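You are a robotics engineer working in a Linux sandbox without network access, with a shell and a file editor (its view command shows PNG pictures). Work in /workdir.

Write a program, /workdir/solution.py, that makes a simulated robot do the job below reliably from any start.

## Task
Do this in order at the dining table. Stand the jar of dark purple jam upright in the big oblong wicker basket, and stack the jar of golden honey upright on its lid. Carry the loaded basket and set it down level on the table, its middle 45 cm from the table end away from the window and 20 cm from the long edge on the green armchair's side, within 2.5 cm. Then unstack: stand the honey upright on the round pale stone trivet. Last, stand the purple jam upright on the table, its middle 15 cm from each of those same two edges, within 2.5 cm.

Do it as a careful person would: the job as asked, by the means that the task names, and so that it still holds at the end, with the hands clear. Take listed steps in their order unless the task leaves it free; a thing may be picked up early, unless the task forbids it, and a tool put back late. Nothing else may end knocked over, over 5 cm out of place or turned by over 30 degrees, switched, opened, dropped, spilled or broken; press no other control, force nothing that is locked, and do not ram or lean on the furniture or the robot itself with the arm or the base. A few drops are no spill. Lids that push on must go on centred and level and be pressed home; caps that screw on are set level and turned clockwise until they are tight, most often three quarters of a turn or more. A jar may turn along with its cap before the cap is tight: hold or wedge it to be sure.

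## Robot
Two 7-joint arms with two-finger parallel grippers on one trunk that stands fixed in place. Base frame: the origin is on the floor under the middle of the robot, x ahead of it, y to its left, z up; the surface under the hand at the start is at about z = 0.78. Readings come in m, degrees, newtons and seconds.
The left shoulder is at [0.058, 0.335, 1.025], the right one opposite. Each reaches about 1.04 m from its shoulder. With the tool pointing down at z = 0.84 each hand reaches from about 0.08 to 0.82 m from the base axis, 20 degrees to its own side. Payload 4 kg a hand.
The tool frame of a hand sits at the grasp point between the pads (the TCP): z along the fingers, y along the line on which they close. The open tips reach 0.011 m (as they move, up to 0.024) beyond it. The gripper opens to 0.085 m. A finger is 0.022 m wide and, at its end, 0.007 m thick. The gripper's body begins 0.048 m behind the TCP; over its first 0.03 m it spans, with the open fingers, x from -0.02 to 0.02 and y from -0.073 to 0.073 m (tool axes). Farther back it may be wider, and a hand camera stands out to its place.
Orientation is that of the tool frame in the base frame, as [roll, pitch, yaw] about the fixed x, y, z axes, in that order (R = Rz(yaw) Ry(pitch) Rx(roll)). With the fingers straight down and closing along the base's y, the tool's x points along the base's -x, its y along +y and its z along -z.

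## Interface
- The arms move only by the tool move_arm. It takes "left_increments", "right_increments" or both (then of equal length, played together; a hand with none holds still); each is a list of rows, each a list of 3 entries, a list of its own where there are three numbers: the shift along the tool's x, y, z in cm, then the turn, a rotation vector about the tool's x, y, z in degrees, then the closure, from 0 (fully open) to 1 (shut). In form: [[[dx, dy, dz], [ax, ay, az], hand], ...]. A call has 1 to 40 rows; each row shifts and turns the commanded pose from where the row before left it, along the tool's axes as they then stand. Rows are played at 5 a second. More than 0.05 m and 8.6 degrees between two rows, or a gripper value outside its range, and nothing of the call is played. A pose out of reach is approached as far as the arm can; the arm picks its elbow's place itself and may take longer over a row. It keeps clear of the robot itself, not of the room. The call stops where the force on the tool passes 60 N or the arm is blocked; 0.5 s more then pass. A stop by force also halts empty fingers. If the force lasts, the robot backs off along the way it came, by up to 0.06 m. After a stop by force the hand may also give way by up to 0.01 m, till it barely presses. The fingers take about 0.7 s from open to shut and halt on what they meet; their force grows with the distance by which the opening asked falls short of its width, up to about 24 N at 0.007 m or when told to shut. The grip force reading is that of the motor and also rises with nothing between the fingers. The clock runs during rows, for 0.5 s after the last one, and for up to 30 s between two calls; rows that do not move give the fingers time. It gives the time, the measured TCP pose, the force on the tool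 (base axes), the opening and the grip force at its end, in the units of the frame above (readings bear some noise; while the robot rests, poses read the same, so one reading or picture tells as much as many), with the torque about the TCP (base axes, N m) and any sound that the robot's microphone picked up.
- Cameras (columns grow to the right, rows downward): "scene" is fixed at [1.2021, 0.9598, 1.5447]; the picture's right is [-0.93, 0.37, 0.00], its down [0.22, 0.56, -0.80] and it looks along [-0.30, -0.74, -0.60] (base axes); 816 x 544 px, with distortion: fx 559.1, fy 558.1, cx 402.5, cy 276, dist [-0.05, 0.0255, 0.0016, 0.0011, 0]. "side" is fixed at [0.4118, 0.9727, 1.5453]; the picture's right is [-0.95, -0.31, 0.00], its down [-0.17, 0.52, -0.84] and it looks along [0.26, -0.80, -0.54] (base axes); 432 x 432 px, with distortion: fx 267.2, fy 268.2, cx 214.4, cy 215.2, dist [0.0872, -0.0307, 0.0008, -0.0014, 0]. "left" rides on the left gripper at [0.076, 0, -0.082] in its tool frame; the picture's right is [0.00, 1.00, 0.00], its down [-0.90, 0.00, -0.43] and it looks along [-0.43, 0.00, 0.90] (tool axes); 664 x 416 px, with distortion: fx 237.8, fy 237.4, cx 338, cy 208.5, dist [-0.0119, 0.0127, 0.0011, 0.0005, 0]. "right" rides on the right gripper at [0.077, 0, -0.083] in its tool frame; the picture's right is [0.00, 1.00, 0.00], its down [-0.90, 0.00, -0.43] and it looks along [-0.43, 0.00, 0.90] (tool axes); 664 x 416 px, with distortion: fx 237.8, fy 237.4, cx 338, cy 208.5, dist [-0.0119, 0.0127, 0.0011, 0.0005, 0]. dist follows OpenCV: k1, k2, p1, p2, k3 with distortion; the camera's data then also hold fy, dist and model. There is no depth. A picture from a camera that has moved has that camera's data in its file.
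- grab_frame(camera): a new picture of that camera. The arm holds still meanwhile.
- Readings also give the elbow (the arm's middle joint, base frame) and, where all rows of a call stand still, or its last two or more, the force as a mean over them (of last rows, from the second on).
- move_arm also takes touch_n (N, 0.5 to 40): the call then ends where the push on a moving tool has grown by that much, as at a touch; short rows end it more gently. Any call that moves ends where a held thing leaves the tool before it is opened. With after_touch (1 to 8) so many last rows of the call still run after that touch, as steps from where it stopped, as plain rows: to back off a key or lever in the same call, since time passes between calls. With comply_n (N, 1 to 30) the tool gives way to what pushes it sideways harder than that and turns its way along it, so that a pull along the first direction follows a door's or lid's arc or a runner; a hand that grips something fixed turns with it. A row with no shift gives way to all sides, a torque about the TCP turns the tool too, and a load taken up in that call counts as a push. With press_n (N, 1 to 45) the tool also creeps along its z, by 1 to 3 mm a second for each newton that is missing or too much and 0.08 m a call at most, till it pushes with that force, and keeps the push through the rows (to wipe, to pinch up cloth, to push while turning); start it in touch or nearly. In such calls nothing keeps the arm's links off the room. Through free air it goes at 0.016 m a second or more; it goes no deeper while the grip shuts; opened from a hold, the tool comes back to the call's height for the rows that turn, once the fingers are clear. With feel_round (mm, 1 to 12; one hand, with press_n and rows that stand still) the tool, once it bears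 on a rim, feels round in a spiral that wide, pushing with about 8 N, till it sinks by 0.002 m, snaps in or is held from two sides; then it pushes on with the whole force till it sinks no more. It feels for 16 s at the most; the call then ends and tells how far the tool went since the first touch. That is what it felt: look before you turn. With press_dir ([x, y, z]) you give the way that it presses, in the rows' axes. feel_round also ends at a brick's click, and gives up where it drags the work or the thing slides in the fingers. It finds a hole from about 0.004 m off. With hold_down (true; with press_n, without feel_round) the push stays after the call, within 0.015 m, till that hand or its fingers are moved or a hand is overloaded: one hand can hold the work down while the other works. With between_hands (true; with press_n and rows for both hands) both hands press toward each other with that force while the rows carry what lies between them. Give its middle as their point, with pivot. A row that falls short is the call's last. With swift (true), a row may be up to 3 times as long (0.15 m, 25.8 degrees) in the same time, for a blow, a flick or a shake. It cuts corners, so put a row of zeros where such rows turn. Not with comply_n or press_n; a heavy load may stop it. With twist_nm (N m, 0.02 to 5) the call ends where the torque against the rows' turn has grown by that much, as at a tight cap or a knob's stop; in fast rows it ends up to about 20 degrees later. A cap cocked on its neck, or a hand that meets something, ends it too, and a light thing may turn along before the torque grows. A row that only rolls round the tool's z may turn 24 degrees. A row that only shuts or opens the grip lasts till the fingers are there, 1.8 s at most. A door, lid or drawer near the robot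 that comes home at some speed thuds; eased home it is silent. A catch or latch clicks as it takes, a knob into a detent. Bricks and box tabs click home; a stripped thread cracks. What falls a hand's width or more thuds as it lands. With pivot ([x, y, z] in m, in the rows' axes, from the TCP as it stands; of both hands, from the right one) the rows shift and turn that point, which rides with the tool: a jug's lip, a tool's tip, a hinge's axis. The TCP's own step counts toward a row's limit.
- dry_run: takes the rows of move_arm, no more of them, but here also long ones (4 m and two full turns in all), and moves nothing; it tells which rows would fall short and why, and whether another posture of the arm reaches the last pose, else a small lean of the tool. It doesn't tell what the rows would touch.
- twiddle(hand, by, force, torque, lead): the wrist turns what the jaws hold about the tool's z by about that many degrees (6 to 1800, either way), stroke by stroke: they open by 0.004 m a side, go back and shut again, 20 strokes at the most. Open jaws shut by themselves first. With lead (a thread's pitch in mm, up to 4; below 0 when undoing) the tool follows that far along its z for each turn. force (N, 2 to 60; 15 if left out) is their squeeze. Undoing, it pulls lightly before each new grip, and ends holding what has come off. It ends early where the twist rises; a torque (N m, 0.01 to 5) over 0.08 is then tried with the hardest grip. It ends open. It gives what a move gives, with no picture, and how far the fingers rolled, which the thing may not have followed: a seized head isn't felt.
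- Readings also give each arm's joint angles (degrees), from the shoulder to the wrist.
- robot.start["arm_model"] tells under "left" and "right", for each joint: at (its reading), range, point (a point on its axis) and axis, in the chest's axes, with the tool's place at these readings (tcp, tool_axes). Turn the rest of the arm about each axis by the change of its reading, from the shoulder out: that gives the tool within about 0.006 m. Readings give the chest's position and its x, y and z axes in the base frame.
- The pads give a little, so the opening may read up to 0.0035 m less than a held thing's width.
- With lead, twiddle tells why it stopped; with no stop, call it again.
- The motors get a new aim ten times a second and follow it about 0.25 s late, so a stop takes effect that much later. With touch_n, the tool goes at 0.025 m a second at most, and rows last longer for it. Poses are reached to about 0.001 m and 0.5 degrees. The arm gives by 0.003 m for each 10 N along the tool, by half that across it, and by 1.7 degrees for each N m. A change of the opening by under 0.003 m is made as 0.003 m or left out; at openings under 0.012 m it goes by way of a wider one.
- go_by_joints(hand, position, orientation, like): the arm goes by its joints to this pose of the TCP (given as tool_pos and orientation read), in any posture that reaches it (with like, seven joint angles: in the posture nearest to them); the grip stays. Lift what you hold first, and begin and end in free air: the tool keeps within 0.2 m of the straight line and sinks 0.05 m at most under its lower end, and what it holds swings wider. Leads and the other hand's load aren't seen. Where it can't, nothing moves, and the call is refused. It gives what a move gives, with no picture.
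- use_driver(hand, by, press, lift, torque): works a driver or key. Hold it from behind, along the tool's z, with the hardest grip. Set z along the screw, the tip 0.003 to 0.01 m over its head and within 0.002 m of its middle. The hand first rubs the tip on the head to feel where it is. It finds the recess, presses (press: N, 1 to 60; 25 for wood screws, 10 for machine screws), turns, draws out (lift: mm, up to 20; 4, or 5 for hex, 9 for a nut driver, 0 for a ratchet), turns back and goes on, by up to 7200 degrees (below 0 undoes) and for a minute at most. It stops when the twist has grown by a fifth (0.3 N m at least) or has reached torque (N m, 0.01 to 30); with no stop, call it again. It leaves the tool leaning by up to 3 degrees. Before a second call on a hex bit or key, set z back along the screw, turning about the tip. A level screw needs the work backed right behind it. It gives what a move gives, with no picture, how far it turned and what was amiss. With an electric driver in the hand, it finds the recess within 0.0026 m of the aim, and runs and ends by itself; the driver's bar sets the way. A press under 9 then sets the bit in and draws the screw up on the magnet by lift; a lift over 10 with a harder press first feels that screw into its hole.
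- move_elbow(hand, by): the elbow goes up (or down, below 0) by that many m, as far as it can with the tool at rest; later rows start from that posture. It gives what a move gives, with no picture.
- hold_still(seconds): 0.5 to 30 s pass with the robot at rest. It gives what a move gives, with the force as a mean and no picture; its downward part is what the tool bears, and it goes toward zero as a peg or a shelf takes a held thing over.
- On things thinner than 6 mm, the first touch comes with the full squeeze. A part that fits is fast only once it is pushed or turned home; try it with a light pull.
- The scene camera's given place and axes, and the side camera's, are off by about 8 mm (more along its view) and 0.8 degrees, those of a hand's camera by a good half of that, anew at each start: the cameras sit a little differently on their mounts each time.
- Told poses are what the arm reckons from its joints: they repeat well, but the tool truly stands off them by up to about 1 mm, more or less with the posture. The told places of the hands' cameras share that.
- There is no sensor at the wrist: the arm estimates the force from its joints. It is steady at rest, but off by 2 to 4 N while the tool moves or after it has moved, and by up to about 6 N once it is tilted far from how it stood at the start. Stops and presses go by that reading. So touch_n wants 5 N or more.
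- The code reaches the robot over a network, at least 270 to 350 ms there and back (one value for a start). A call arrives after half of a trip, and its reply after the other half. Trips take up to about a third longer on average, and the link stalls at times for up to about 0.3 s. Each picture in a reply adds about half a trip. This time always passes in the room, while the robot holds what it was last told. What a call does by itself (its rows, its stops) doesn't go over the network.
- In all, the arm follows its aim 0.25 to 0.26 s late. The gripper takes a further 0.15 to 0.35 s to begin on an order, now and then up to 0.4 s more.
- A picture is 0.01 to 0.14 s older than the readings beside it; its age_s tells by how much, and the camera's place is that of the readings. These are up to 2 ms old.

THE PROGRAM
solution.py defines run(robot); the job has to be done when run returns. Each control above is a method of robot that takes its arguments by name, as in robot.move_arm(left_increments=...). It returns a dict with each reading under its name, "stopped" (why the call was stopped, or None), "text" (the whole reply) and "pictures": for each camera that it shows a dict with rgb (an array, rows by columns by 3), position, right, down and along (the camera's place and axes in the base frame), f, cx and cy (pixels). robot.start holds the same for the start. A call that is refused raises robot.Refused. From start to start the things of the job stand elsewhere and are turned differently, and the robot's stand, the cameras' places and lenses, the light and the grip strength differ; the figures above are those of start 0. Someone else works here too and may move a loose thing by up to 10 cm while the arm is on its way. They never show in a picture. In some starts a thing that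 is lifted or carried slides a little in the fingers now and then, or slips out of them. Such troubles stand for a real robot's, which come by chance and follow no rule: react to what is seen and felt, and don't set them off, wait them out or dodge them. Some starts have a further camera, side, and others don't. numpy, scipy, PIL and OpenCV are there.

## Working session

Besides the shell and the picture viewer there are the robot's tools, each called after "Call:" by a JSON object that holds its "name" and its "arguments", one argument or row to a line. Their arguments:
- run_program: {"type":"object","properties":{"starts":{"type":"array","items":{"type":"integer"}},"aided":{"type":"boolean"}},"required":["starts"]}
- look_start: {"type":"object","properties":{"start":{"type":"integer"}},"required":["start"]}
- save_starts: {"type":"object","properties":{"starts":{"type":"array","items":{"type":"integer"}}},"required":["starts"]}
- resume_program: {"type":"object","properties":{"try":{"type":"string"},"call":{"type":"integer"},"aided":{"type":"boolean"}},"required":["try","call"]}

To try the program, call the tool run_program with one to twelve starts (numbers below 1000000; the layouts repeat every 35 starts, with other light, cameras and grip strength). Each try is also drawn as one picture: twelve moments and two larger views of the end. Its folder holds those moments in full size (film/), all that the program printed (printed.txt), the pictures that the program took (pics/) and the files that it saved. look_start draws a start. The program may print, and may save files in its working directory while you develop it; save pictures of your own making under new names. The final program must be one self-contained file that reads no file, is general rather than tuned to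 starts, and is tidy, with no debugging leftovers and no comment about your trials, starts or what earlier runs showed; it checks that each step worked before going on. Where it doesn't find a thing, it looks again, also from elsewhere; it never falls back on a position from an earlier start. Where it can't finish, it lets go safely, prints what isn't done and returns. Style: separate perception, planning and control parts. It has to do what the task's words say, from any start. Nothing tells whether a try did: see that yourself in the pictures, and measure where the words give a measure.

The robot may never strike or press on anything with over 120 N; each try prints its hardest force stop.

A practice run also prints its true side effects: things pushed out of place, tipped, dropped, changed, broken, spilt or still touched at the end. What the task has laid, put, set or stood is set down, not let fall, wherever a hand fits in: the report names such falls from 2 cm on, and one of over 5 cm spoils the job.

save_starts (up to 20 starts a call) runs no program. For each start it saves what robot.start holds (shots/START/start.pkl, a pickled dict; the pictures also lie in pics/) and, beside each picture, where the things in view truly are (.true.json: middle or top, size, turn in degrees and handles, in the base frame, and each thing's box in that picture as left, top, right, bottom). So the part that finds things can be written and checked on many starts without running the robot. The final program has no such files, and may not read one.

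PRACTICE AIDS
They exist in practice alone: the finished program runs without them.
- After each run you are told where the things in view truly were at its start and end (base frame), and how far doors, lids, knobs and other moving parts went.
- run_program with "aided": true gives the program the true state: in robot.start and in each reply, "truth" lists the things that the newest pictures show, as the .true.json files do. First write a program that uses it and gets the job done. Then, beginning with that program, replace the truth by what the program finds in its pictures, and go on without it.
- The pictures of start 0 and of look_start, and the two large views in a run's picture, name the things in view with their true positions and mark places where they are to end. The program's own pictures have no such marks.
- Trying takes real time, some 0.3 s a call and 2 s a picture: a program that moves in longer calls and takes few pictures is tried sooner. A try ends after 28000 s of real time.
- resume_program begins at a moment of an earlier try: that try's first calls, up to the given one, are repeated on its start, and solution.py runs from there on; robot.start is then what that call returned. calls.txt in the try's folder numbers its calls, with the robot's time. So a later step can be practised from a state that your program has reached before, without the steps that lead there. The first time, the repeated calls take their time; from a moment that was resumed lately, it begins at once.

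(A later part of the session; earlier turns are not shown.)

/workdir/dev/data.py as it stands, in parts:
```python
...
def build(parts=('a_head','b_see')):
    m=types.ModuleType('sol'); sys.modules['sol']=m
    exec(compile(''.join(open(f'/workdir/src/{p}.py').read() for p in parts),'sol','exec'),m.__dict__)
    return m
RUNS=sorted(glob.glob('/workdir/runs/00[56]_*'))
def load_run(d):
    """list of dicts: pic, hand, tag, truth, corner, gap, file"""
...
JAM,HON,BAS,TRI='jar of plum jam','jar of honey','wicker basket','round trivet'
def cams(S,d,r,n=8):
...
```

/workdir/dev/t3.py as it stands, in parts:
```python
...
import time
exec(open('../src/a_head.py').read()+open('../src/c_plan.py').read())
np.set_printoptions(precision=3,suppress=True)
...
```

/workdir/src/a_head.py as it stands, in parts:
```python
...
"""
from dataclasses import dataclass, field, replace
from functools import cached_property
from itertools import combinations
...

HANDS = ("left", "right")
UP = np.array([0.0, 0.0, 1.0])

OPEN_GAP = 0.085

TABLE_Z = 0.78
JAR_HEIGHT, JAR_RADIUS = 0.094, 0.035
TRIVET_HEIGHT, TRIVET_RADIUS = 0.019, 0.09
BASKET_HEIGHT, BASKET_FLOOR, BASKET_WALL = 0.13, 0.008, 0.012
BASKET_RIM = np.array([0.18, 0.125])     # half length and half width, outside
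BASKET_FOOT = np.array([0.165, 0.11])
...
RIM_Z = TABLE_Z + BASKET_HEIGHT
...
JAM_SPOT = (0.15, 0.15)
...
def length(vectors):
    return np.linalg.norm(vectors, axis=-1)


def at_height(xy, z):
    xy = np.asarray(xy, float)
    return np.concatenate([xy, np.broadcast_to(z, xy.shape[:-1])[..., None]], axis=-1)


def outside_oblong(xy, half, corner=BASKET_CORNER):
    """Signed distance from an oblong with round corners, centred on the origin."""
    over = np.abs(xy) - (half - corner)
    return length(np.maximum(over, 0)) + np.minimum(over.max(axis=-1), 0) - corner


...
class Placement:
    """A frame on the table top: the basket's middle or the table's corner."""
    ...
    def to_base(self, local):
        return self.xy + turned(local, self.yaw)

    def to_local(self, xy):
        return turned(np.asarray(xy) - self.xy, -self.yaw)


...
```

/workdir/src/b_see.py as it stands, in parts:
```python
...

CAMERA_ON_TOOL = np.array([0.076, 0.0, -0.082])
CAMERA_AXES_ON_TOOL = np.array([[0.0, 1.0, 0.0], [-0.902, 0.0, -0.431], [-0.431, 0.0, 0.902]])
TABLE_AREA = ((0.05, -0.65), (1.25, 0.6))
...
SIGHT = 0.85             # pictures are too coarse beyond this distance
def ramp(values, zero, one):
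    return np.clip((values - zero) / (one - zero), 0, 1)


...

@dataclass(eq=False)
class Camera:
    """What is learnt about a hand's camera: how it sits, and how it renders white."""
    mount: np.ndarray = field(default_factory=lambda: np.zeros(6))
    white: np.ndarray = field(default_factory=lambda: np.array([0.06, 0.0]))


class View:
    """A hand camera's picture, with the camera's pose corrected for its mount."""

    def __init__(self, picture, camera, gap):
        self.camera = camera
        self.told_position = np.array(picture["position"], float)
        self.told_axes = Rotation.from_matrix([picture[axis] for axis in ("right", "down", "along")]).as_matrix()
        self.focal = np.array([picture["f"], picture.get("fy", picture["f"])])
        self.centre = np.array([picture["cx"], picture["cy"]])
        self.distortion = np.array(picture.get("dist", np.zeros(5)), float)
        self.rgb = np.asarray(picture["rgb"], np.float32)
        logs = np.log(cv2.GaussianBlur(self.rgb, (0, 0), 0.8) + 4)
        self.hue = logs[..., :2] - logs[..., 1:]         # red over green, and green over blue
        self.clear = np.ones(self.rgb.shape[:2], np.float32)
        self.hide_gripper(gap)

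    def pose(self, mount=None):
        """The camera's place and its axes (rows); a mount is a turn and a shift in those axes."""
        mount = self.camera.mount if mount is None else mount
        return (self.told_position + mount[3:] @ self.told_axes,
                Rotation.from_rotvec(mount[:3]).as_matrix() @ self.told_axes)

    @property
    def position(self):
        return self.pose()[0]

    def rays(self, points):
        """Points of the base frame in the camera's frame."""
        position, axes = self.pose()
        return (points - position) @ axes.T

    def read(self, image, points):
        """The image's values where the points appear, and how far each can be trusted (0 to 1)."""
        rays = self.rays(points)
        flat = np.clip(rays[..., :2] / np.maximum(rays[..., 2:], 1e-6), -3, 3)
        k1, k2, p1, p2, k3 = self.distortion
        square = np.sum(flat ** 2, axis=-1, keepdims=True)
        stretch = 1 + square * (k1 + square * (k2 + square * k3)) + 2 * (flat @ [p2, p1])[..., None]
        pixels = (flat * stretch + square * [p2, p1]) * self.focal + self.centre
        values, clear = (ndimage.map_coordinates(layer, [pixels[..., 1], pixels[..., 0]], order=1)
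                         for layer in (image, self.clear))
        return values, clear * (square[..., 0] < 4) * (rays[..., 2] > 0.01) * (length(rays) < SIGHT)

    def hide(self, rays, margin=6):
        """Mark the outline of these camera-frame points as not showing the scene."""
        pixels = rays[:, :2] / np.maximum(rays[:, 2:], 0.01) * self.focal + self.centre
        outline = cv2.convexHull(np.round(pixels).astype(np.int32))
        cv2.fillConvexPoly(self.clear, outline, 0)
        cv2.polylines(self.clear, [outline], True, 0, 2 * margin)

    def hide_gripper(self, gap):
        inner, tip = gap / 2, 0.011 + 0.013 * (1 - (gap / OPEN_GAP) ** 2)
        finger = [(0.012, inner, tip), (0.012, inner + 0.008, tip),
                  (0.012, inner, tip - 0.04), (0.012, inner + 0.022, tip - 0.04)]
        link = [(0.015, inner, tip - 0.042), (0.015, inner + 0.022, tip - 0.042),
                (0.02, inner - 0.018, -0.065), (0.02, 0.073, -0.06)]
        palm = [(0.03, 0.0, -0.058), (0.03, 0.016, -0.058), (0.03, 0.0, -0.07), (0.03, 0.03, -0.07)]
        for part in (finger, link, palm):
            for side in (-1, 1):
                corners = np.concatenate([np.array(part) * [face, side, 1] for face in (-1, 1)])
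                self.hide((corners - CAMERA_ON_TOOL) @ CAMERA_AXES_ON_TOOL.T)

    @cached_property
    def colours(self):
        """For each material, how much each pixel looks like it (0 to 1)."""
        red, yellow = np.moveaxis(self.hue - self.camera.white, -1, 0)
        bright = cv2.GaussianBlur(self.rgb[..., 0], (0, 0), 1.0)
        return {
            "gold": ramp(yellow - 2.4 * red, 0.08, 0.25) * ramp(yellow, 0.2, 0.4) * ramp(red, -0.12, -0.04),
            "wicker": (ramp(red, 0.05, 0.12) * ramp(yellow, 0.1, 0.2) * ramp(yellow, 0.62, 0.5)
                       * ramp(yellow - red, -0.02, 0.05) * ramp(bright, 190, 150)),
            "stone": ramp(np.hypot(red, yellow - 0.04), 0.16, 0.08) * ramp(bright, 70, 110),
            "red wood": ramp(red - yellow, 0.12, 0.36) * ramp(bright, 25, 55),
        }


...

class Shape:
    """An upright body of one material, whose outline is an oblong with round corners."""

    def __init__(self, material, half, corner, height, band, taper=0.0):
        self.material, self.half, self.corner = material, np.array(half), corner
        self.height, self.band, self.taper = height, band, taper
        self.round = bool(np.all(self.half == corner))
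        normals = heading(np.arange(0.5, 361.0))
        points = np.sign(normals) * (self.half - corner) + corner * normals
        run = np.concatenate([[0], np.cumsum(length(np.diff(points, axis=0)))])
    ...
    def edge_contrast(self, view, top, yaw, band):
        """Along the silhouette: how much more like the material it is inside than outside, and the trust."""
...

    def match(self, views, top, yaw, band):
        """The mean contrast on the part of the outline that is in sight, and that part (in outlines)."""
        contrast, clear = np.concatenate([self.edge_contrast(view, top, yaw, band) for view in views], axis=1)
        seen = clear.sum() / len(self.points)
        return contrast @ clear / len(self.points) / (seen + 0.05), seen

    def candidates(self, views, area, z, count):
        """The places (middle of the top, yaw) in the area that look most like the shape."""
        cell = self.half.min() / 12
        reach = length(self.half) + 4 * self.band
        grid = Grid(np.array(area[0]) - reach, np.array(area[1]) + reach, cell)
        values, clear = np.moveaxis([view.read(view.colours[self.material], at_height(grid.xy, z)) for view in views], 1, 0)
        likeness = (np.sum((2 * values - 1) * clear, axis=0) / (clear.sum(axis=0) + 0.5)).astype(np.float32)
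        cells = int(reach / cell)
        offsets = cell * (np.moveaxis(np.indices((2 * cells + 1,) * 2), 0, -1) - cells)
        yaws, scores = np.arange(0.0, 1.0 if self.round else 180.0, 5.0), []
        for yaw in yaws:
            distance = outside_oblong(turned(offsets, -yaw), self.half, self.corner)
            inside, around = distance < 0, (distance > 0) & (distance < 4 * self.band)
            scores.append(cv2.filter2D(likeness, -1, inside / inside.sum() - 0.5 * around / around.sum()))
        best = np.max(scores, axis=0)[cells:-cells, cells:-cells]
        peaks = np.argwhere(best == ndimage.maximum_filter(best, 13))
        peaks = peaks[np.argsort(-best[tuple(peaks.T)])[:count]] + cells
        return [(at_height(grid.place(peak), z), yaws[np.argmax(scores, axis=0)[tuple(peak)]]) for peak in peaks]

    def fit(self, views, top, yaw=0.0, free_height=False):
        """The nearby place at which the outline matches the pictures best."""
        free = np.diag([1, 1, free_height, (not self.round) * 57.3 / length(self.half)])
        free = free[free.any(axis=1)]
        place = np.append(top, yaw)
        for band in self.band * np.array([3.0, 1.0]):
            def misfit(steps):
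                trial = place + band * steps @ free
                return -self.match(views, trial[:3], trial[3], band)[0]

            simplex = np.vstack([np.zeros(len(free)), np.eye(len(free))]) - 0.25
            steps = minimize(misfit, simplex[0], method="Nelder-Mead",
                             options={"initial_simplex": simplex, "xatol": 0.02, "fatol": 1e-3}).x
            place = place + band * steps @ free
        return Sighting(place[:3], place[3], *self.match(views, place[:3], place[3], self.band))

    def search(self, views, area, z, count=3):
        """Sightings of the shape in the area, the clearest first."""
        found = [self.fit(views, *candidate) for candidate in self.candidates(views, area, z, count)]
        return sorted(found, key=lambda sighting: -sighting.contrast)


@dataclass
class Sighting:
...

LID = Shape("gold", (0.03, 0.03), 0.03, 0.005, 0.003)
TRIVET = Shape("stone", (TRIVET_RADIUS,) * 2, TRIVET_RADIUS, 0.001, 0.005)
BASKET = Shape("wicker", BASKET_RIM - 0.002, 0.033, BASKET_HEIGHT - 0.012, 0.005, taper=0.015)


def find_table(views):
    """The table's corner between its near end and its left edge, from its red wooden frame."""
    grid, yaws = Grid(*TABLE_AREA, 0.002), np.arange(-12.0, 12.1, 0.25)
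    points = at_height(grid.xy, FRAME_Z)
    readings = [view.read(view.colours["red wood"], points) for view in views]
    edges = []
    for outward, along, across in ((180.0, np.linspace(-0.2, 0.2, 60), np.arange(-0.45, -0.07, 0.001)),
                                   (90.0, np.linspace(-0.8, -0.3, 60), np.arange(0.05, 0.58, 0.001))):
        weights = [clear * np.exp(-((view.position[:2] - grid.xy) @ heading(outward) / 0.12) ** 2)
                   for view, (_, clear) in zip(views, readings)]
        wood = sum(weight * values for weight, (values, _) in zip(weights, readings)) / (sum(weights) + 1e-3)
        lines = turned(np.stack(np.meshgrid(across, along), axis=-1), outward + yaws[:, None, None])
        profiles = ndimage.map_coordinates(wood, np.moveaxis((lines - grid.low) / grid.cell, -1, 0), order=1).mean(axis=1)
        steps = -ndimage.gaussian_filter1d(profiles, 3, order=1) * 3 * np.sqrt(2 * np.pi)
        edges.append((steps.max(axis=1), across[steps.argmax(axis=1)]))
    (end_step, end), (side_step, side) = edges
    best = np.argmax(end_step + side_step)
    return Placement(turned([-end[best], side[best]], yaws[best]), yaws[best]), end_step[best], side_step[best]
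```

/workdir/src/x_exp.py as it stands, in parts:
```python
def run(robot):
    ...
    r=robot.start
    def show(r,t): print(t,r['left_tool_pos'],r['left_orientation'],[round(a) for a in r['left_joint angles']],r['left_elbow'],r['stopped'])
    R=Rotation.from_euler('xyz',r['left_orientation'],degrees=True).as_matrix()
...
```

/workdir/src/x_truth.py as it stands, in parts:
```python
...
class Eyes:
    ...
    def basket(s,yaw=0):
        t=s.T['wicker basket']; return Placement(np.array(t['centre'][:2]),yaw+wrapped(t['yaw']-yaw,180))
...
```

View /workdir/start0/pics/000_scene.png

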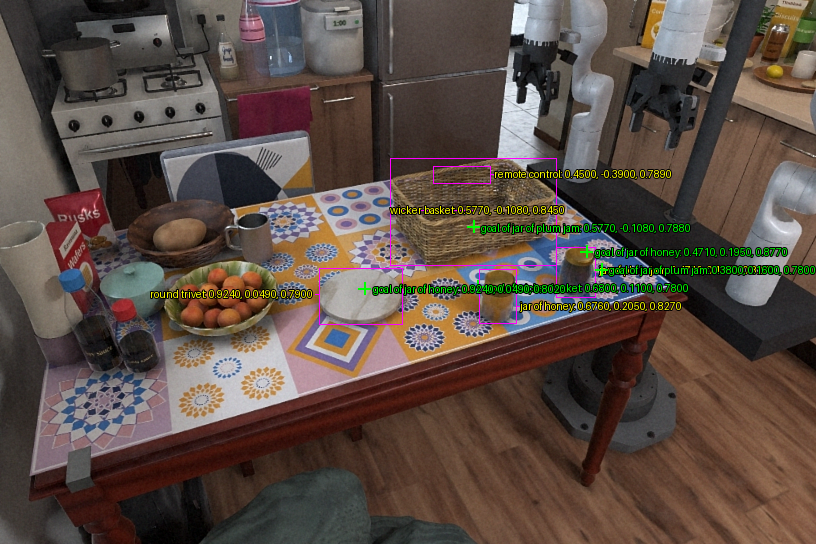

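```bash
cd /workdir; grep -h "DRY" runs/00[56]_*/printed.txt | cut -c1-90 | sort | uniq -c; grep -h "REFUSED" runs/00[56]_*/printed.txt | head; for r in 3 5 9 7; do echo == $r; grep -h "T jar\|T wicker\|set down\|placed\|basket off" runs/006_start$r/printed.txt | sed 's/      T //' | awk '{printf "%s; ", $0} END {print ""}' | sed 's/jar of //g; s/wicker //g; s/plum //g' | cut -c1-2600; done
```

```text
     54 DRY every row is in reach
== 3
jam [0.322, 0.163, 0.827] 33.0 0; honey [0.663, 0.049, 0.827] 20.0 0; basket [0.421, -0.242, 0.845] 180.0 0; jam [0.322, 0.163, 0.98] 33.0 0; jam [0.367, -0.256, 0.978] -13.0 0; jam [0.367, -0.256, 0.977] -13.0 0; jam [0.367, -0.256, 0.978] -14.0 0; jam [0.421, -0.242, 0.977] -14.0 0; jam [0.42, -0.242, 0.847] -14.0 0; jam [0.421, -0.242, 0.835] -14.0 0; set down True [-0.0003  0.0006  0.0004]; placed jam [ 0.  0. -0.]; honey [0.663, 0.049, 0.981] 20.0 0; honey [0.377, -0.173, 0.981] -12.0 0; honey [0.378, -0.173, 0.981] -12.0 0; honey [0.42, -0.242, 0.981] -12.0 0; honey [0.421, -0.242, 0.941] -12.0 0; honey [0.421, -0.243, 0.942] -12.0 0; honey [0.421, -0.243, 0.929] -12.0 0; set down True [ 0.     -0.0004 -0.0004]; placed honey [ 0.    -0.001  0.   ]; jam [0.421, -0.242, 0.835] -13.0 0; basket [0.421, -0.243, 0.845] -180.0 0; jam [0.421, -0.242, 0.872] -13.0 0; honey [0.42, -0.242, 0.966] -12.0 0; basket [0.421, -0.242, 0.882] -180.0 0; jam [0.622, 0.057, 0.877] -81.0 0; honey [0.62, 0.057, 0.971] -80.0 0; basket [0.621, 0.056, 0.887] 112.0 0; jam [0.621, 0.056, 0.845] -81.0 0; honey [0.62, 0.057, 0.939] -80.0 0; basket [0.62, 0.056, 0.855] 112.0 0; jam [0.621, 0.056, 0.835] -81.0 0; honey [0.62, 0.056, 0.929] -80.0 0; basket [0.621, 0.056, 0.845] 112.0 0; jam [0.621, 0.057, 0.835] -81.0 0; basket [0.62, 0.056, 0.845] 112.0 0; basket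 off [-0.0008 -0.0002] -0.5; honey [0.62, 0.056, 0.982] -80.0 0; honey [0.749, 0.134, 0.981] -101.0 0; honey [0.749, 0.135, 0.98] -102.0 0; honey [0.749, 0.134, 0.98] -102.0 0; honey [0.867, 0.071, 0.983] -102.0 0; honey [0.866, 0.071, 0.858] -102.0 0; honey [0.867, 0.071, 0.859] -102.0 0; honey [0.866, 0.071, 0.846] -102.0 0; set down True [-0.001   0.0006 -0.0013]; honey [0.867, 0.071, 0.846] -102.0 0; placed honey [ 0.  0. -0.]; jam [0.62, 0.057, 0.981] -79.0 1; jam [0.294, 0.051, 0.979] -52.0 1; jam [0.33, 0.11, 0.98] -52.0 1; jam [0.329, 0.11, 0.839] -52.0 1; jam [0.329, 0.109, 0.828] -52.0 1; set down True [-0.0002  0.0001  0.0004]; jam [0.33, 0.11, 0.827] -51.0 0; placed jam [ 0. -0. -0.]; 
== 5
jam [0.531, 0.24, 0.827] -179.0 0; honey [0.435, 0.017, 0.827] -46.0 0; basket [0.441, -0.179, 0.845] 180.0 0; jam [0.531, 0.241, 0.827] -179.0 0; jam [0.532, 0.241, 0.981] -179.0 0; jam [0.4, -0.124, 0.981] 139.0 0; jam [0.401, -0.124, 0.981] 139.0 0; jam [0.44, -0.179, 0.981] 139.0 0; jam [0.44, -0.178, 0.847] 139.0 0; jam [0.441, -0.178, 0.847] 139.0 0; jam [0.441, -0.179, 0.835] 139.0 0; set down True [ 0.001  -0.0002  0.0003]; placed jam [ 0.  0. -0.]; honey [0.436, 0.017, 0.981] -46.0 0; honey [0.401, -0.125, 0.98] -49.0 0; honey [0.401, -0.124, 0.98] -49.0 0; honey [0.401, -0.124, 0.981] -49.0 0; honey [0.441, -0.179, 0.981] -49.0 0; honey [0.44, -0.179, 0.94] -49.0 0; honey [0.44, -0.18, 0.94] -49.0 0; honey [0.441, -0.18, 0.929] -49.0 0; set down True [ 0.0004 -0.0007  0.001 ]; placed honey [ 0.    -0.001  0.   ]; jam [0.441, -0.178, 0.873] 139.0 0; honey [0.441, -0.179, 0.967] -49.0 0; basket [0.441, -0.179, 0.883] 180.0 0; jam [0.624, 0.114, 0.874] 177.0 1; honey [0.626, 0.112, 0.968] -12.0 1; basket [0.625, 0.113, 0.884] -143.0 1; basket [0.624, 0.113, 0.884] -143.0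 1; honey [0.626, 0.111, 0.968] -12.0 1; jam [0.625, 0.113, 0.842] 177.0 1; honey [0.627, 0.111, 0.936] -12.0 1; basket [0.625, 0.113, 0.852] -143.0 1; jam [0.626, 0.114, 0.836] 177.0 1; honey [0.627, 0.111, 0.93] -12.0 1; basket [0.626, 0.113, 0.846] -143.0 1; jam [0.627, 0.113, 0.835] 177.0 0; honey [0.627, 0.112, 0.929] -12.0 0; basket [0.627, 0.113, 0.845] -143.0 0; basket off [0.0012 0.0003] -0.5; honey [0.628, 0.112, 0.981] -12.0 0; honey [0.76, -0.057, 0.981] 4.0 0; honey [0.76, -0.057, 0.982] 4.0 0; honey [0.915, 0.049, 0.983] 4.0 0; honey [0.912, 0.047, 0.848] 1.0 0; honey [0.913, 0.047, 0.846] 1.0 0; set down True [0.0002 0.     0.0071]; placed honey [-0.001 -0.001 -0.   ]; jam [0.627, 0.113, 0.835] 176.0 0; jam [0.627, 0.113, 0.982] 176.0 0; jam [0.278, 0.095, 0.979] -173.0 1; jam [0.278, 0.095, 0.978] -173.0 1; jam [0.33, 0.16, 0.978] -173.0 1; jam [0.33, 0.16, 0.84] -173.0 1; jam [0.329, 0.16, 0.828] -173.0 1; set down True [-0.0007 -0.0002  0.    ]; jam [0.329, 0.16, 0.827] -173.0 0; placed jam [-0.001  0.    -0.   ]; 
== 9
jam [0.588, 0.318, 0.827] -82.0 0; honey [0.528, 0.099, 0.827] -81.0 0; basket [0.513, -0.117, 0.845] 180.0 0; jam [0.588, 0.318, 0.827] -81.0 0; jam [0.588, 0.319, 0.98] -81.0 0; jam [0.464, -0.069, 0.98] -124.0 0; jam [0.465, -0.069, 0.981] -124.0 0; jam [0.512, -0.117, 0.981] -124.0 0; jam [0.513, -0.116, 0.847] -124.0 0; jam [0.513, -0.117, 0.835] -124.0 0; set down True [0.0008 0.0001 0.0007]; placed jam [ 0.  0. -0.]; honey [0.528, 0.099, 0.982] -81.0 0; honey [0.464, -0.069, 0.982] -100.0 0; honey [0.464, -0.068, 0.982] -100.0 0; honey [0.513, -0.117, 0.982] -100.0 0; honey [0.513, -0.118, 0.94] -100.0 0; honey [0.514, -0.118, 0.941] -100.0 0; honey [0.514, -0.118, 0.929] -100.0 0; set down True [ 0.0003 -0.0005  0.0006]; placed honey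 [ 0.001 -0.001  0.   ]; jam [0.513, -0.117, 0.875] -125.0 0; honey [0.514, -0.118, 0.969] -100.0 0; basket [0.513, -0.117, 0.885] 179.0 0; jam [0.627, 0.165, 0.875] -87.0 0; honey [0.628, 0.163, 0.969] -62.0 0; basket [0.627, 0.164, 0.885] -143.0 0; jam [0.627, 0.164, 0.844] -87.0 0; honey [0.628, 0.164, 0.938] -62.0 0; basket [0.627, 0.164, 0.854] -143.0 0; jam [0.627, 0.165, 0.835] -87.0 0; honey [0.628, 0.164, 0.929] -62.0 0; basket [0.627, 0.164, 0.845] -142.0 0; basket off [0. 0.] 0.5; honey [0.628, 0.165, 0.981] -62.0 0; honey [0.737, -0.059, 0.982] -37.0 0; honey [0.737, -0.059, 0.981] -37.0 0; honey [0.737, -0.059, 0.982] -37.0 0; honey [0.837, 0.047, 0.981] -37.0 0; honey [0.838, 0.047, 0.857] -37.0 0; honey [0.838, 0.047, 0.846] -37.0 0; set down True [ 0.0004 -0.0005  0.0012]; placed honey [ 0.  0. -0.]; jam [0.627, 0.166, 0.835] -86.0 0; jam [0.626, 0.166, 0.981] -86.0 0; jam [0.261, 0.144, 0.981] -87.0 1; jam [0.33, 0.211, 0.98] -87.0 1; jam [0.33, 0.21, 0.838] -87.0 1; jam [0.33, 0.21, 0.839] -87.0 1; jam [0.33, 0.211, 0.827] -87.0 0; set down True [0.0001 0.0009 0.0008]; jam [0.331, 0.211, 0.827] -88.0 0; placed jam [ 0.001  0.001 -0.   ]; 
== 7
jam [0.422, 0.094, 0.827] 48.0 0; honey [0.586, 0.146, 0.827] -60.0 0; basket [0.361, -0.113, 0.845] 180.0 0; jam [0.422, 0.094, 0.981] 48.0 0; jam [0.322, -0.056, 0.981] 25.0 0; jam [0.361, -0.113, 0.98] 21.0 1; jam [0.361, -0.112, 0.846] 21.0 1; jam [0.361, -0.113, 0.835] 21.0 1; set down True [0.0007 0.0001 0.0016]; jam [0.362, -0.113, 0.835] 21.0 0; placed jam [ 0.001  0.    -0.   ]; honey [0.587, 0.146, 0.983] -60.0 0; honey [0.315, -0.046, 0.981] -106.0 0; honey [0.316, -0.046, 0.981] -106.0 0; honey [0.362, -0.113, 0.982] -106.0 0; honey [0.361, -0.112, 0.941] -106.0 0; honey [0.361, -0.112, 0.942] -106.0 0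; honey [0.362, -0.113, 0.929] -106.0 0; set down True [ 0.0001 -0.0004 -0.0004]; placed honey [0. 0. 0.]; jam [0.362, -0.113, 0.871] 22.0 0; honey [0.362, -0.113, 0.965] -106.0 0; basket [0.361, -0.113, 0.881] -180.0 0; jam [0.634, 0.165, 0.862] 67.0 3; honey [0.63, 0.161, 0.956] -61.0 3; basket [0.633, 0.163, 0.872] -134.0 3; jam [0.636, 0.166, 0.841] 67.0 2; honey [0.633, 0.163, 0.935] -60.0 2; basket [0.635, 0.165, 0.851] -134.0 2; 
```

```bash
cd /workdir; sed -n 95,135p runs/006_start7/printed.txt | cut -c1-260; cat dev/p7.py | head -40
```

```text
      T jar of plum jam [0.362, -0.113, 0.871] 22.0 0
      T jar of honey [0.362, -0.113, 0.965] -106.0 0
      T wicker basket [0.361, -0.113, 0.881] -180.0 0
  #67 141.3 l n40 [0.753, 0.2858, 0.9273] [174.9, -29.6, -42.1] F [4.7, 0.7, -11.8] M [0.84, -0.78, 0.36] g 0.0085 27.7 J [-12, 48, -9, 63, -23, 55, 61]  
  #67 141.3 r n40 [0.5061, 0.0372, 0.93] [173.4, 9.9, 134.1] F [-5.3, -4.7, -4.3] M [0.22, -0.1, 0.25] g 0.0087 27.5 J [32, 39, -24, 76, 28, 64, 73]  
      T jar of plum jam [0.634, 0.165, 0.862] 67.0 3
      T jar of honey [0.63, 0.161, 0.956] -61.0 3
      T wicker basket [0.633, 0.163, 0.872] -134.0 3
  #70 144.4 l n6 [0.7553, 0.2877, 0.9035] [174.4, -29.3, -41.6] F [10.3, 7.4, -6.4] M [0.54, -0.18, 0.4] g 0.008 27.5 J [-12, 50, -9, 64, -23, 53, 62]  
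  #70 144.4 r n6 [0.5092, 0.0381, 0.9122] [172.7, 9.9, 134.2] F [-5.9, -8.6, 13.4] M [0.34, 0.11, 0.29] g 0.0085 27.4 J [32, 40, -22, 78, 28, 60, 73]  
      T jar of plum jam [0.636, 0.166, 0.841] 67.0 2
      T jar of honey [0.633, 0.163, 0.935] -60.0 2
      T wicker basket [0.635, 0.165, 0.851] -134.0 2
real time 283 cpu 3
Traceback (most recent call last):
  File "solution.py", line 756, in run
    try: _run(Spy(robot))
         ~~~~^^^^^^^^^^^^
  File "solution.py", line 727, in run
    Job(robot).run()
    ~~~~~~~~~~~~~~^^
  File "solution.py", line 720, in run
    self.carry_basket()
    ~~~~~~~~~~~~~~~~~^^
  File "solution.py", line 706, in carry_basket
    arms.move({hand: hold.pose(plan.goal, 0.01) for hand, hold in holds.items()}, 0.04)
    ~~~~~~~~~^^^^^^^^^^^^^^^^^^^^^^^^^^^^^^^^^^^^^^^^^^^^^^^^^^^^^^^^^^^^^^^^^^^^^^^^^^
  File "solution.py", line 547, in move
    self.follow({hand: self.pose(hand) + eased(count)[:, None] * way for hand, way in ways.items()})
    ~~~~~~~~~~~^^^^^^^^^^^^^^^^^^^^^^^^^^^^^^^^^^^^^^^^^^^^^^^^^^^^^^^^^^^^^^^^^^^^^^^^^^^^^^^^^^^^^
  File "solution.py", line 533, in follow
    raise Setback(f"the {hand} hand fell short of its pose")
<run_path>.Setback: the right hand fell short of its pose
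from data import *
import warnings; warnings.simplefilter('ignore')
S=build()
def col(v,P): return np.stack([v.sample(v.rgb[...,k],P) for k in range(3)],-1)
def blocked(v,P,jars,bas,own=None):
    # does the sight line to P pass through a jar or the basket
    hid=v.sample(v.clear,P)<0.99
    for z in np.arange(0.785,0.915,0.01):
        s=(z-P[...,2:])/(v.position[2]-P[...,2:]); Q=P[...,:2]+s*(v.position[:2]-P[...,:2]); up=s[...,0]>0
        hid|=up&(S.outside_oblong(bas.to_local(Q),S.BASKET_RIM)<0.003)
        for k,c in enumerate(jars):
            if z<0.88 and k!=own: hid|=up&(S.length(Q-c)<0.039)
    return hid
allp=[]
for d in RUNS:
    if d.endswith('006_start23'): continue
    r=load_run(d); M=mounts(d); V=[view(S,e,M) for e in r[:8]]; T=r[7]['truth']
    jars=[np.array(T[j][:2]) for j in (JAM,HON)]; bas=S.Placement(np.array(T[BAS][:2]),0.)
    # exposure: per view and channel gain from the common table area
    g=S.Grid((0.25,-0.4),(1.0,0.25),0.01); P=S.at_height(g.xy,0.78)
    C=np.array([np.where(blocked(v,P,jars,bas)[...,None],np.nan,col(v,P)) for v in V]); med=np.nanmedian(C,0)
    gain=np.nanmedian(C/med,axis=(1,2))*np.nanmedian(med,axis=(0,1))/100
    line=d[-8:]
    for k,c in enumerate(jars):
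        B=[];G=[];per=[]
        for i,v in enumerate(V):
            to=v.position[:2]-c; slope=np.linalg.norm(to)/(v.position[2]-0.83); b=S.bearing(to)
            if slope<0.35: continue
            A,Z=np.meshgrid(np.linspace(-40,40,15),np.linspace(0.81,0.852,12))
            P=S.at_height(c+0.035*S.heading(b+A),Z).reshape(-1,3)
            Q=P+(P-v.position)*(0.78-P[:,2:])/(P[:,2:]-v.position[2])
            bg=np.nanmedian([np.where(blocked(w,Q,jars,bas)[:,None],np.nan,col(w,Q)/gain[j]) for j,w in enumerate(V)],0)
            ok=~blocked(v,P,jars,bas,k)&~blocked(v,Q,[],bas)&np.isfinite(bg[:,0])
            if ok.sum()>10: B.append(col(v,P)[ok]/gain[i]); G.append(bg[ok])
        if not B: line+=' none'; continue
        B=np.concatenate(B);G=np.concatenate(G); allp.append((k,B,G))
        line+=f"  n{len(B):4d} body {np.median(B,0).round()} bg {np.median(G,0).round()}"+' tint %5.1f %5.1f'%tuple(np.median((B-a*G)@[1,0,-1]) for a in(0.3,0.4))
    print(line)
im=np.full((600,1200,3),255,np.uint8)
for k,B,G in allp:
```

```bash
cd /workdir/src; cp -r /workdir/src /workdir/tmp/src_v1; python - <<'EOF'
import re
a=open('a_head.py').read()
a=a.replace('''from dataclasses import dataclass, field, replace
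''','''from copy import copy
from dataclasses import dataclass, field, replace
''')
a=a.replace('''HANDS = ("left", "right")
UP''','''HANDS = ("left", "right")
JARS = ("jam", "honey")
UP''')
a=a.replace('''OPEN_GAP = 0.085
''','''OPEN_GAP = 0.085
CAMERA_ON_TOOL = np.array([0.076, 0.0, -0.082])
''')
old=a[a.index('@dataclass\nclass World'):]
new='''@dataclass
class World:
    """Where the things are believed to be. Jars are given by their foot's middle."""
    table: Placement = None
    basket: Placement = None
    trivet: np.ndarray = None
    jars: dict = field(default_factory=dict)

    def spot(self, from_edges):
        """The point at these distances from the table's end and its long edge."""
        return self.table.to_base([from_edges[0], -from_edges[1]])

    def seat(self, support):
        """Where a jar's foot goes on the named support."""
        if support == "basket":
            return at_height(self.basket.xy, TABLE_Z + BASKET_FLOOR)
        if support == "trivet":
            return at_height(self.trivet, TABLE_Z + TRIVET_HEIGHT)
        if support == "table":
            return at_height(self.spot(JAM_SPOT), TABLE_Z)
        return self.jars[support] + JAR_HEIGHT * UP

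    def in_basket(self, point):
        return outside_oblong(self.basket.to_local(point[:2]), BASKET_FOOT) < 0

    def ground(self, point):
        """The point dropped onto the basket's floor, the trivet or the table."""
        if self.in_basket(point):
            return at_height(point[:2], TABLE_Z + BASKET_FLOOR)
        return at_height(point[:2], TABLE_Z + TRIVET_HEIGHT * (length(point[:2] - self.trivet) < TRIVET_RADIUS))

    def to_wall(self, points):
        """Signed distance of the points from the basket's wall."""
        share = np.clip((points[..., 2:] - TABLE_Z) / BASKET_HEIGHT, 0, 1)
        half = BASKET_FOOT + share * (BASKET_RIM - BASKET_FOOT) - BASKET_WALL / 2
        aside = outside_oblong(self.basket.to_local(points[..., :2]), half)
        above = np.maximum(points[..., 2] - RIM_Z + BASKET_WALL / 2, 0)
        return np.hypot(aside, above) - BASKET_WALL / 2

    def to_jars(self, points):
        """Signed distance of the points from the nearest jar."""
        nearest = np.full(points.shape[:-1], np.inf)
        for foot in self.jars.values():
            aside = length(points[..., :2] - foot[:2]) - JAR_RADIUS
            above = np.abs(points[..., 2] - foot[2] - JAR_HEIGHT / 2) - JAR_HEIGHT / 2
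            outside = np.hypot(np.maximum(aside, 0), np.maximum(above, 0))
            nearest = np.minimum(nearest, outside + np.minimum(np.maximum(aside, above), 0))
        return nearest

    def hides(self, points, eye):
        """Which of the points lie behind a jar or the basket's wall, seen from the eye."""
        way = eye - points
        span = length(way)[..., None]
        steps = np.arange(0.012, 0.3, 0.012).reshape((-1,) + (1,) * points.ndim)
        sight = points + way * np.minimum(steps / span, 1)
        distance = self.to_jars(sight) if self.basket is None else np.minimum(self.to_jars(sight), self.to_wall(sight))
        return distance.min(axis=0) < 0.003

    def without(self, thing):
        return replace(self, basket=None if thing == "basket" else self.basket,
                       jars={jar: foot for jar, foot in self.jars.items() if jar != thing})

    def with_basket_at(self, place):
        """The world after the basket has been moved with all that stands in it."""
        jars = {jar: at_height(place.to_base(self.basket.to_local(foot[:2])), foot[2])
                if self.in_basket(foot) else foot for jar, foot in self.jars.items()}
        return replace(self, basket=place, jars=jars)


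'''
a=a.replace(old,new)
open('a_head.py','w').write(a)

b=open('b_see.py').read()
b=b.replace('''CAMERA_ON_TOOL = np.array([0.076, 0.0, -0.082])
''','')
b=b.replace('''        self.clear = np.ones(self.rgb.shape[:2], np.float32)
        self.hide_gripper(gap)
''','''        self.clear = np.ones(self.rgb.shape[:2], np.float32)
        self.obstacles = None
        self.mask_gripper(gap)

    def past(self, world):
        """The same view, trusted only where the world's basket and jars are not in the way."""
        view = copy(self)
        view.colours, view.obstacles = self.colours, world
        return view
''')
b=b.replace('''        return values, clear * (square[..., 0] < 4) * (rays[..., 2] > 0.01) * (length(rays) < SIGHT)

    def hide(self, rays, margin=6):
        """Mark the outline of these camera-frame points as not showing the scene."""
        pixels = rays[:, :2] / np.maximum(rays[:, 2:], 0.01) * self.focal + self.centre
        outline = cv2.convexHull(np.round(pixels).astype(np.int32))
        cv2.fillConvexPoly(self.clear, outline, 0)
        cv2.polylines(self.clear, [outline], True, 0, 2 * margin)

    def hide_gripper(self, gap):
''','''        clear *= (square[..., 0] < 4) & (rays[..., 2] > 0.01) & (length(rays) < SIGHT)
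        if self.obstacles:
            clear[clear > 0] *= ~self.obstacles.hides(points[clear > 0], self.position)
        return values, clear

    def mask_gripper(self, gap):
''')
b=b.replace('''                self.hide((corners - CAMERA_ON_TOOL) @ CAMERA_AXES_ON_TOOL.T)
''','''                rays = (corners - CAMERA_ON_TOOL) @ CAMERA_AXES_ON_TOOL.T
                pixels = rays[:, :2] / np.maximum(rays[:, 2:], 0.01) * self.focal + self.centre
                outline = cv2.convexHull(np.round(pixels).astype(np.int32))
                cv2.fillConvexPoly(self.clear, outline, 0)
                cv2.polylines(self.clear, [outline], True, 0, 12)
''')
b=b.replace('''            "stone": ramp(np.hypot(red, yellow - 0.04), 0.16, 0.08) * ramp(bright, 70, 110),
''','''            "stone": (ramp(np.hypot(red - 0.02, yellow - 0.07), 0.2, 0.1) * ramp(yellow - red, -0.06, 0.0)
                      * ramp(bright, 30, 55)),
''')
old=b[b.index('    def match(self'):b.index('    def candidates(')]
new='''    def match(self, views, top, yaw, band):
        """How well the pictures bear out the shape at this place."""
        contrast, clear = np.moveaxis([self.edge_contrast(view, top, yaw, band) for view in views], 1, 0)
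        support = np.sum(contrast * clear, axis=0) / len(self.points)
        seen = clear.sum() / len(self.points)
        firmness = 2 * np.linalg.eigvalsh(self.normals.T @ (support[:, None] * self.normals))[0]
        return Sighting(top, yaw, support.sum() / (seen + 0.05), seen, firmness)

'''
b=b.replace(old,new)
old=b[b.index('    def fit(self'):b.index('def find_table')]
new='''    def fit(self, views, top, yaw=0.0, free_height=False):
        """The nearby place at which the outline matches the pictures best."""
        free = np.diag([1, 1, free_height, (not self.round) * 57.3 / length(self.half)])
        free = free[free.any(axis=1)]
        place = np.append(top, yaw)
        for band in self.band * np.array([3.0, 1.0]):
            def misfit(steps):
                trial = place + band * steps @ free
                return 0.003 * steps @ steps - self.match(views, trial[:3], trial[3], band).contrast

            simplex = np.vstack([np.zeros(len(free)), np.eye(len(free))]) - 0.25
            steps = minimize(misfit, simplex[0], method="Nelder-Mead",
                             options={"initial_simplex": simplex, "xatol": 0.02, "fatol": 1e-3}).x
            place = place + band * steps @ free
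        return self.match(views, place[:3], place[3], self.band)

    def search(self, views, area, z, count=3, free_height=False):
        """The sure sightings of the shape in the area, the clearest first."""
        found = [self.fit(views, *candidate, free_height) for candidate in self.candidates(views, area, z, count)]
        return sorted((sighting for sighting in found if sighting.sure), key=lambda sighting: -sighting.contrast)


'''
b=b.replace(old,new+'''LID = Shape("gold", (0.03, 0.03), 0.03, 0.005, 0.003)
TRIVET = Shape("stone", (TRIVET_RADIUS,) * 2, TRIVET_RADIUS, 0.003, 0.005)
BASKET = Shape("wicker", BASKET_RIM - 0.002, 0.033, BASKET_HEIGHT - 0.012, 0.005, taper=0.015)
LID_OVER_FOOT = (JAR_HEIGHT - 0.002) * UP        # these outlines lie just under the rounded tops
TRIVET_EDGE_Z = TABLE_Z + TRIVET_HEIGHT - 0.004
BASKET_EDGE_Z = RIM_Z - 0.003


''')
b=b.replace('''class Shape:
''','''@dataclass
class Sighting:
    """A shape at a place: the middle of its top, its yaw, and the evidence for it."""
    top: np.ndarray
    yaw: float
    contrast: float      # mean contrast along the part of the outline that is in sight
    seen: float          # that part, in whole outlines, summed over the views
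    firmness: float      # the contrast that pins it down in its least certain direction

    @property
    def sure(self):
        return self.contrast > 0.42 and self.firmness > 0.12


class Shape:
''')
open('b_see.py','w').write(b)
EOF
cat > /workdir/dev/q1.py <<'EOF'
from data import *
import collections,time
S=build(); E=collections.defaultdict(list)
S.Sighting.sure=property(lambda s:True)
rng=np.random.default_rng(0)
def tw(e):
    T=e['truth']
    return S.World(None,S.Placement(np.array(T[BAS][:2]),T[BAS][3]),np.array(T[TRI][:2]),{'jam':np.array(T[JAM][:3])-[0,0,.047],'honey':np.array(T[HON][:3])-[0,0,.047]})
t0=time.time(); n=0
for d in RUNS:
    r=load_run(d); C=cams(S,d,r)
    for i,e in enumerate(r):
        if e['tag'] not in('near','after','grip','peek','hover'): continue
        v=view(S,e,C); tcp=np.array(e['reading'][e['hand']+'_tool_pos']); w=tw(e)
        for j in S.JARS:
            t=w.jars[j]+S.LID_OVER_FOOT; dist=np.linalg.norm(t-tcp)
            if dist>0.16 or (j=='jam' and np.linalg.norm(w.seat('jam')-w.jars['honey'])<0.03): continue
            if dist>0.12 and e['tag']!='peek': continue
            if e['tag']=='peek' and dist<0.04: continue
            g=t[:2]+rng.normal(0,0.02,2); n+=1
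            ss=S.LID.search([v.past(w.without(j))],(g-0.12,g+0.12),t[2]); ss.sort(key=lambda s:np.linalg.norm(s.top-t)); s=ss[0]
            o=[q for q in ss if np.linalg.norm(q.top-t)>0.01 and min(np.linalg.norm(q.top-f-S.LID_OVER_FOOT) for f in w.without(j).jars.values())>0.045]
            f=max(o,key=lambda q:q.contrast*(q.firmness>0.08)) if o else None
            E[e['tag']+('_held' if dist<0.04 else '')].append([*(s.top-t)[:2]*1000,s.contrast,s.seen,s.firmness,*((f.contrast,f.firmness) if f else (0,0)),i,RUNS.index(d)])
print((time.time()-t0)/n)
for k,a in E.items():
    a=np.array(a); print(k,len(a)); print('  mean',a.mean(0)[:-2].round(2),'\n  sd  ',a.std(0)[:-2].round(2),'\n  min ',a.min(0)[:-2].round(2))
    for x in a[(np.abs(a[:,:2]).max(1)>2.5)|(a[:,2]<0.5)|((a[:,5]>0.33)&(a[:,6]>0.08))]: print('     ',x.round(2))
EOF
cd /workdir/dev; python q1.py
```

```text
0.21111065231709986
near 54
  mean [ 0.15 -0.88  0.86  1.    0.86  0.    0.  ] 
  sd   [1.02 1.15 0.08 0.02 0.1  0.   0.  ] 
  min  [-2.48 -3.71  0.69  0.87  0.63  0.   -0.  ]
      [ 2.81 -1.48  0.79  1.    0.73  0.    0.   26.    2.  ]
      [-0.42 -2.91  0.92  1.    0.94  0.    0.    8.    5.  ]
      [-0.75 -2.73  0.93  1.    0.96  0.    0.   14.    5.  ]
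      [ 0.59 -2.89  0.9   1.    0.89  0.    0.    8.   10.  ]
      [-0.32 -3.21  0.93  1.    0.95  0.    0.   14.   10.  ]
      [ 1.27 -2.79  0.89  1.    0.89  0.    0.   14.   13.  ]
      [ 0.99 -3.71  0.72  1.    0.74  0.    0.   34.   14.  ]
grip_held 52
  mean [-0.53 -0.98  0.89  0.65  0.55  0.    0.  ] 
  sd   [1.04 1.26 0.06 0.12 0.1  0.01 0.  ] 
  min  [-3.46 -3.89  0.72  0.42  0.36  0.   -0.  ]
      [-2.53  2.02  0.91  0.74  0.65  0.    0.    9.    1.  ]
      [-3.46 -0.62  0.9   0.47  0.43  0.    0.    9.    3.  ]
      [-2.69 -1.97  0.9   0.47  0.42  0.    0.   15.    3.  ]
      [-3.02 -1.68  0.9   0.47  0.4   0.01 -0.   29.    3.  ]
      [-0.16 -3.37  0.93  0.72  0.7   0.   -0.    9.    8.  ]
      [-1.29 -3.19  0.76  0.63  0.47  0.01 -0.   35.    8.  ]
      [ 0.19 -3.    0.93  0.64  0.53  0.    0.    9.   10.  ]
      [-0.5  -2.64  0.93  0.67  0.62  0.    0.   15.   12.  ]
      [-0.87 -3.1   0.84  0.66  0.51  0.    0.   29.   14.  ]
      [-0.77 -3.89  0.81  0.66  0.57  0.    0.   35.   14.  ]
hover_held 49
  mean [-0.69 -0.36  0.86  0.46  0.26  0.01  0.  ] 
  sd   [1.15 1.48 0.05 0.12 0.07 0.04 0.  ] 
  min  [-3.1  -3.96  0.74  0.2   0.05  0.   -0.  ]
      [-3.02  1.05  0.8   0.25  0.09  0.02  0.   12.    3.  ]
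      [-3.1   0.38  0.84  0.3   0.15  0.    0.   18.    3.  ]
      [-2.78 -1.83  0.85  0.28  0.13  0.    0.   32.    3.  ]
      [-0.52  3.17  0.83  0.45  0.27  0.    0.   18.    8.  ]
      [-2.39 -2.72  0.88  0.45  0.25  0.    0.   12.   10.  ]
      [ 0.12 -3.08  0.9   0.49  0.3   0.    0.   32.   14.  ]
      [-1.11 -3.96  0.89  0.41  0.27  0.    0.   38.   14.  ]
after 49
  mean [-0.32 -0.24  0.86  1.    0.86  0.01  0.  ] 
  sd   [1.02 1.18 0.07 0.   0.09 0.03 0.02] 
  min  [-3.71 -3.38  0.68  1.    0.65 -0.   -0.  ]
      [-2.61  0.68  0.71  1.    0.74  0.    0.   19.    3.  ]
      [-3.71 -0.32  0.95  1.    1.    0.   -0.   33.    3.  ]
      [-0.8  -3.38  0.9   1.    0.89  0.    0.   39.   14.  ]
peek 13
  mean [ 0.35 -0.34  0.82  0.99  0.81  0.    0.  ] 
  sd   [0.79 1.12 0.05 0.04 0.09 0.   0.  ] 
  min  [-1.12 -2.46  0.71  0.86  0.56  0.    0.  ]
```

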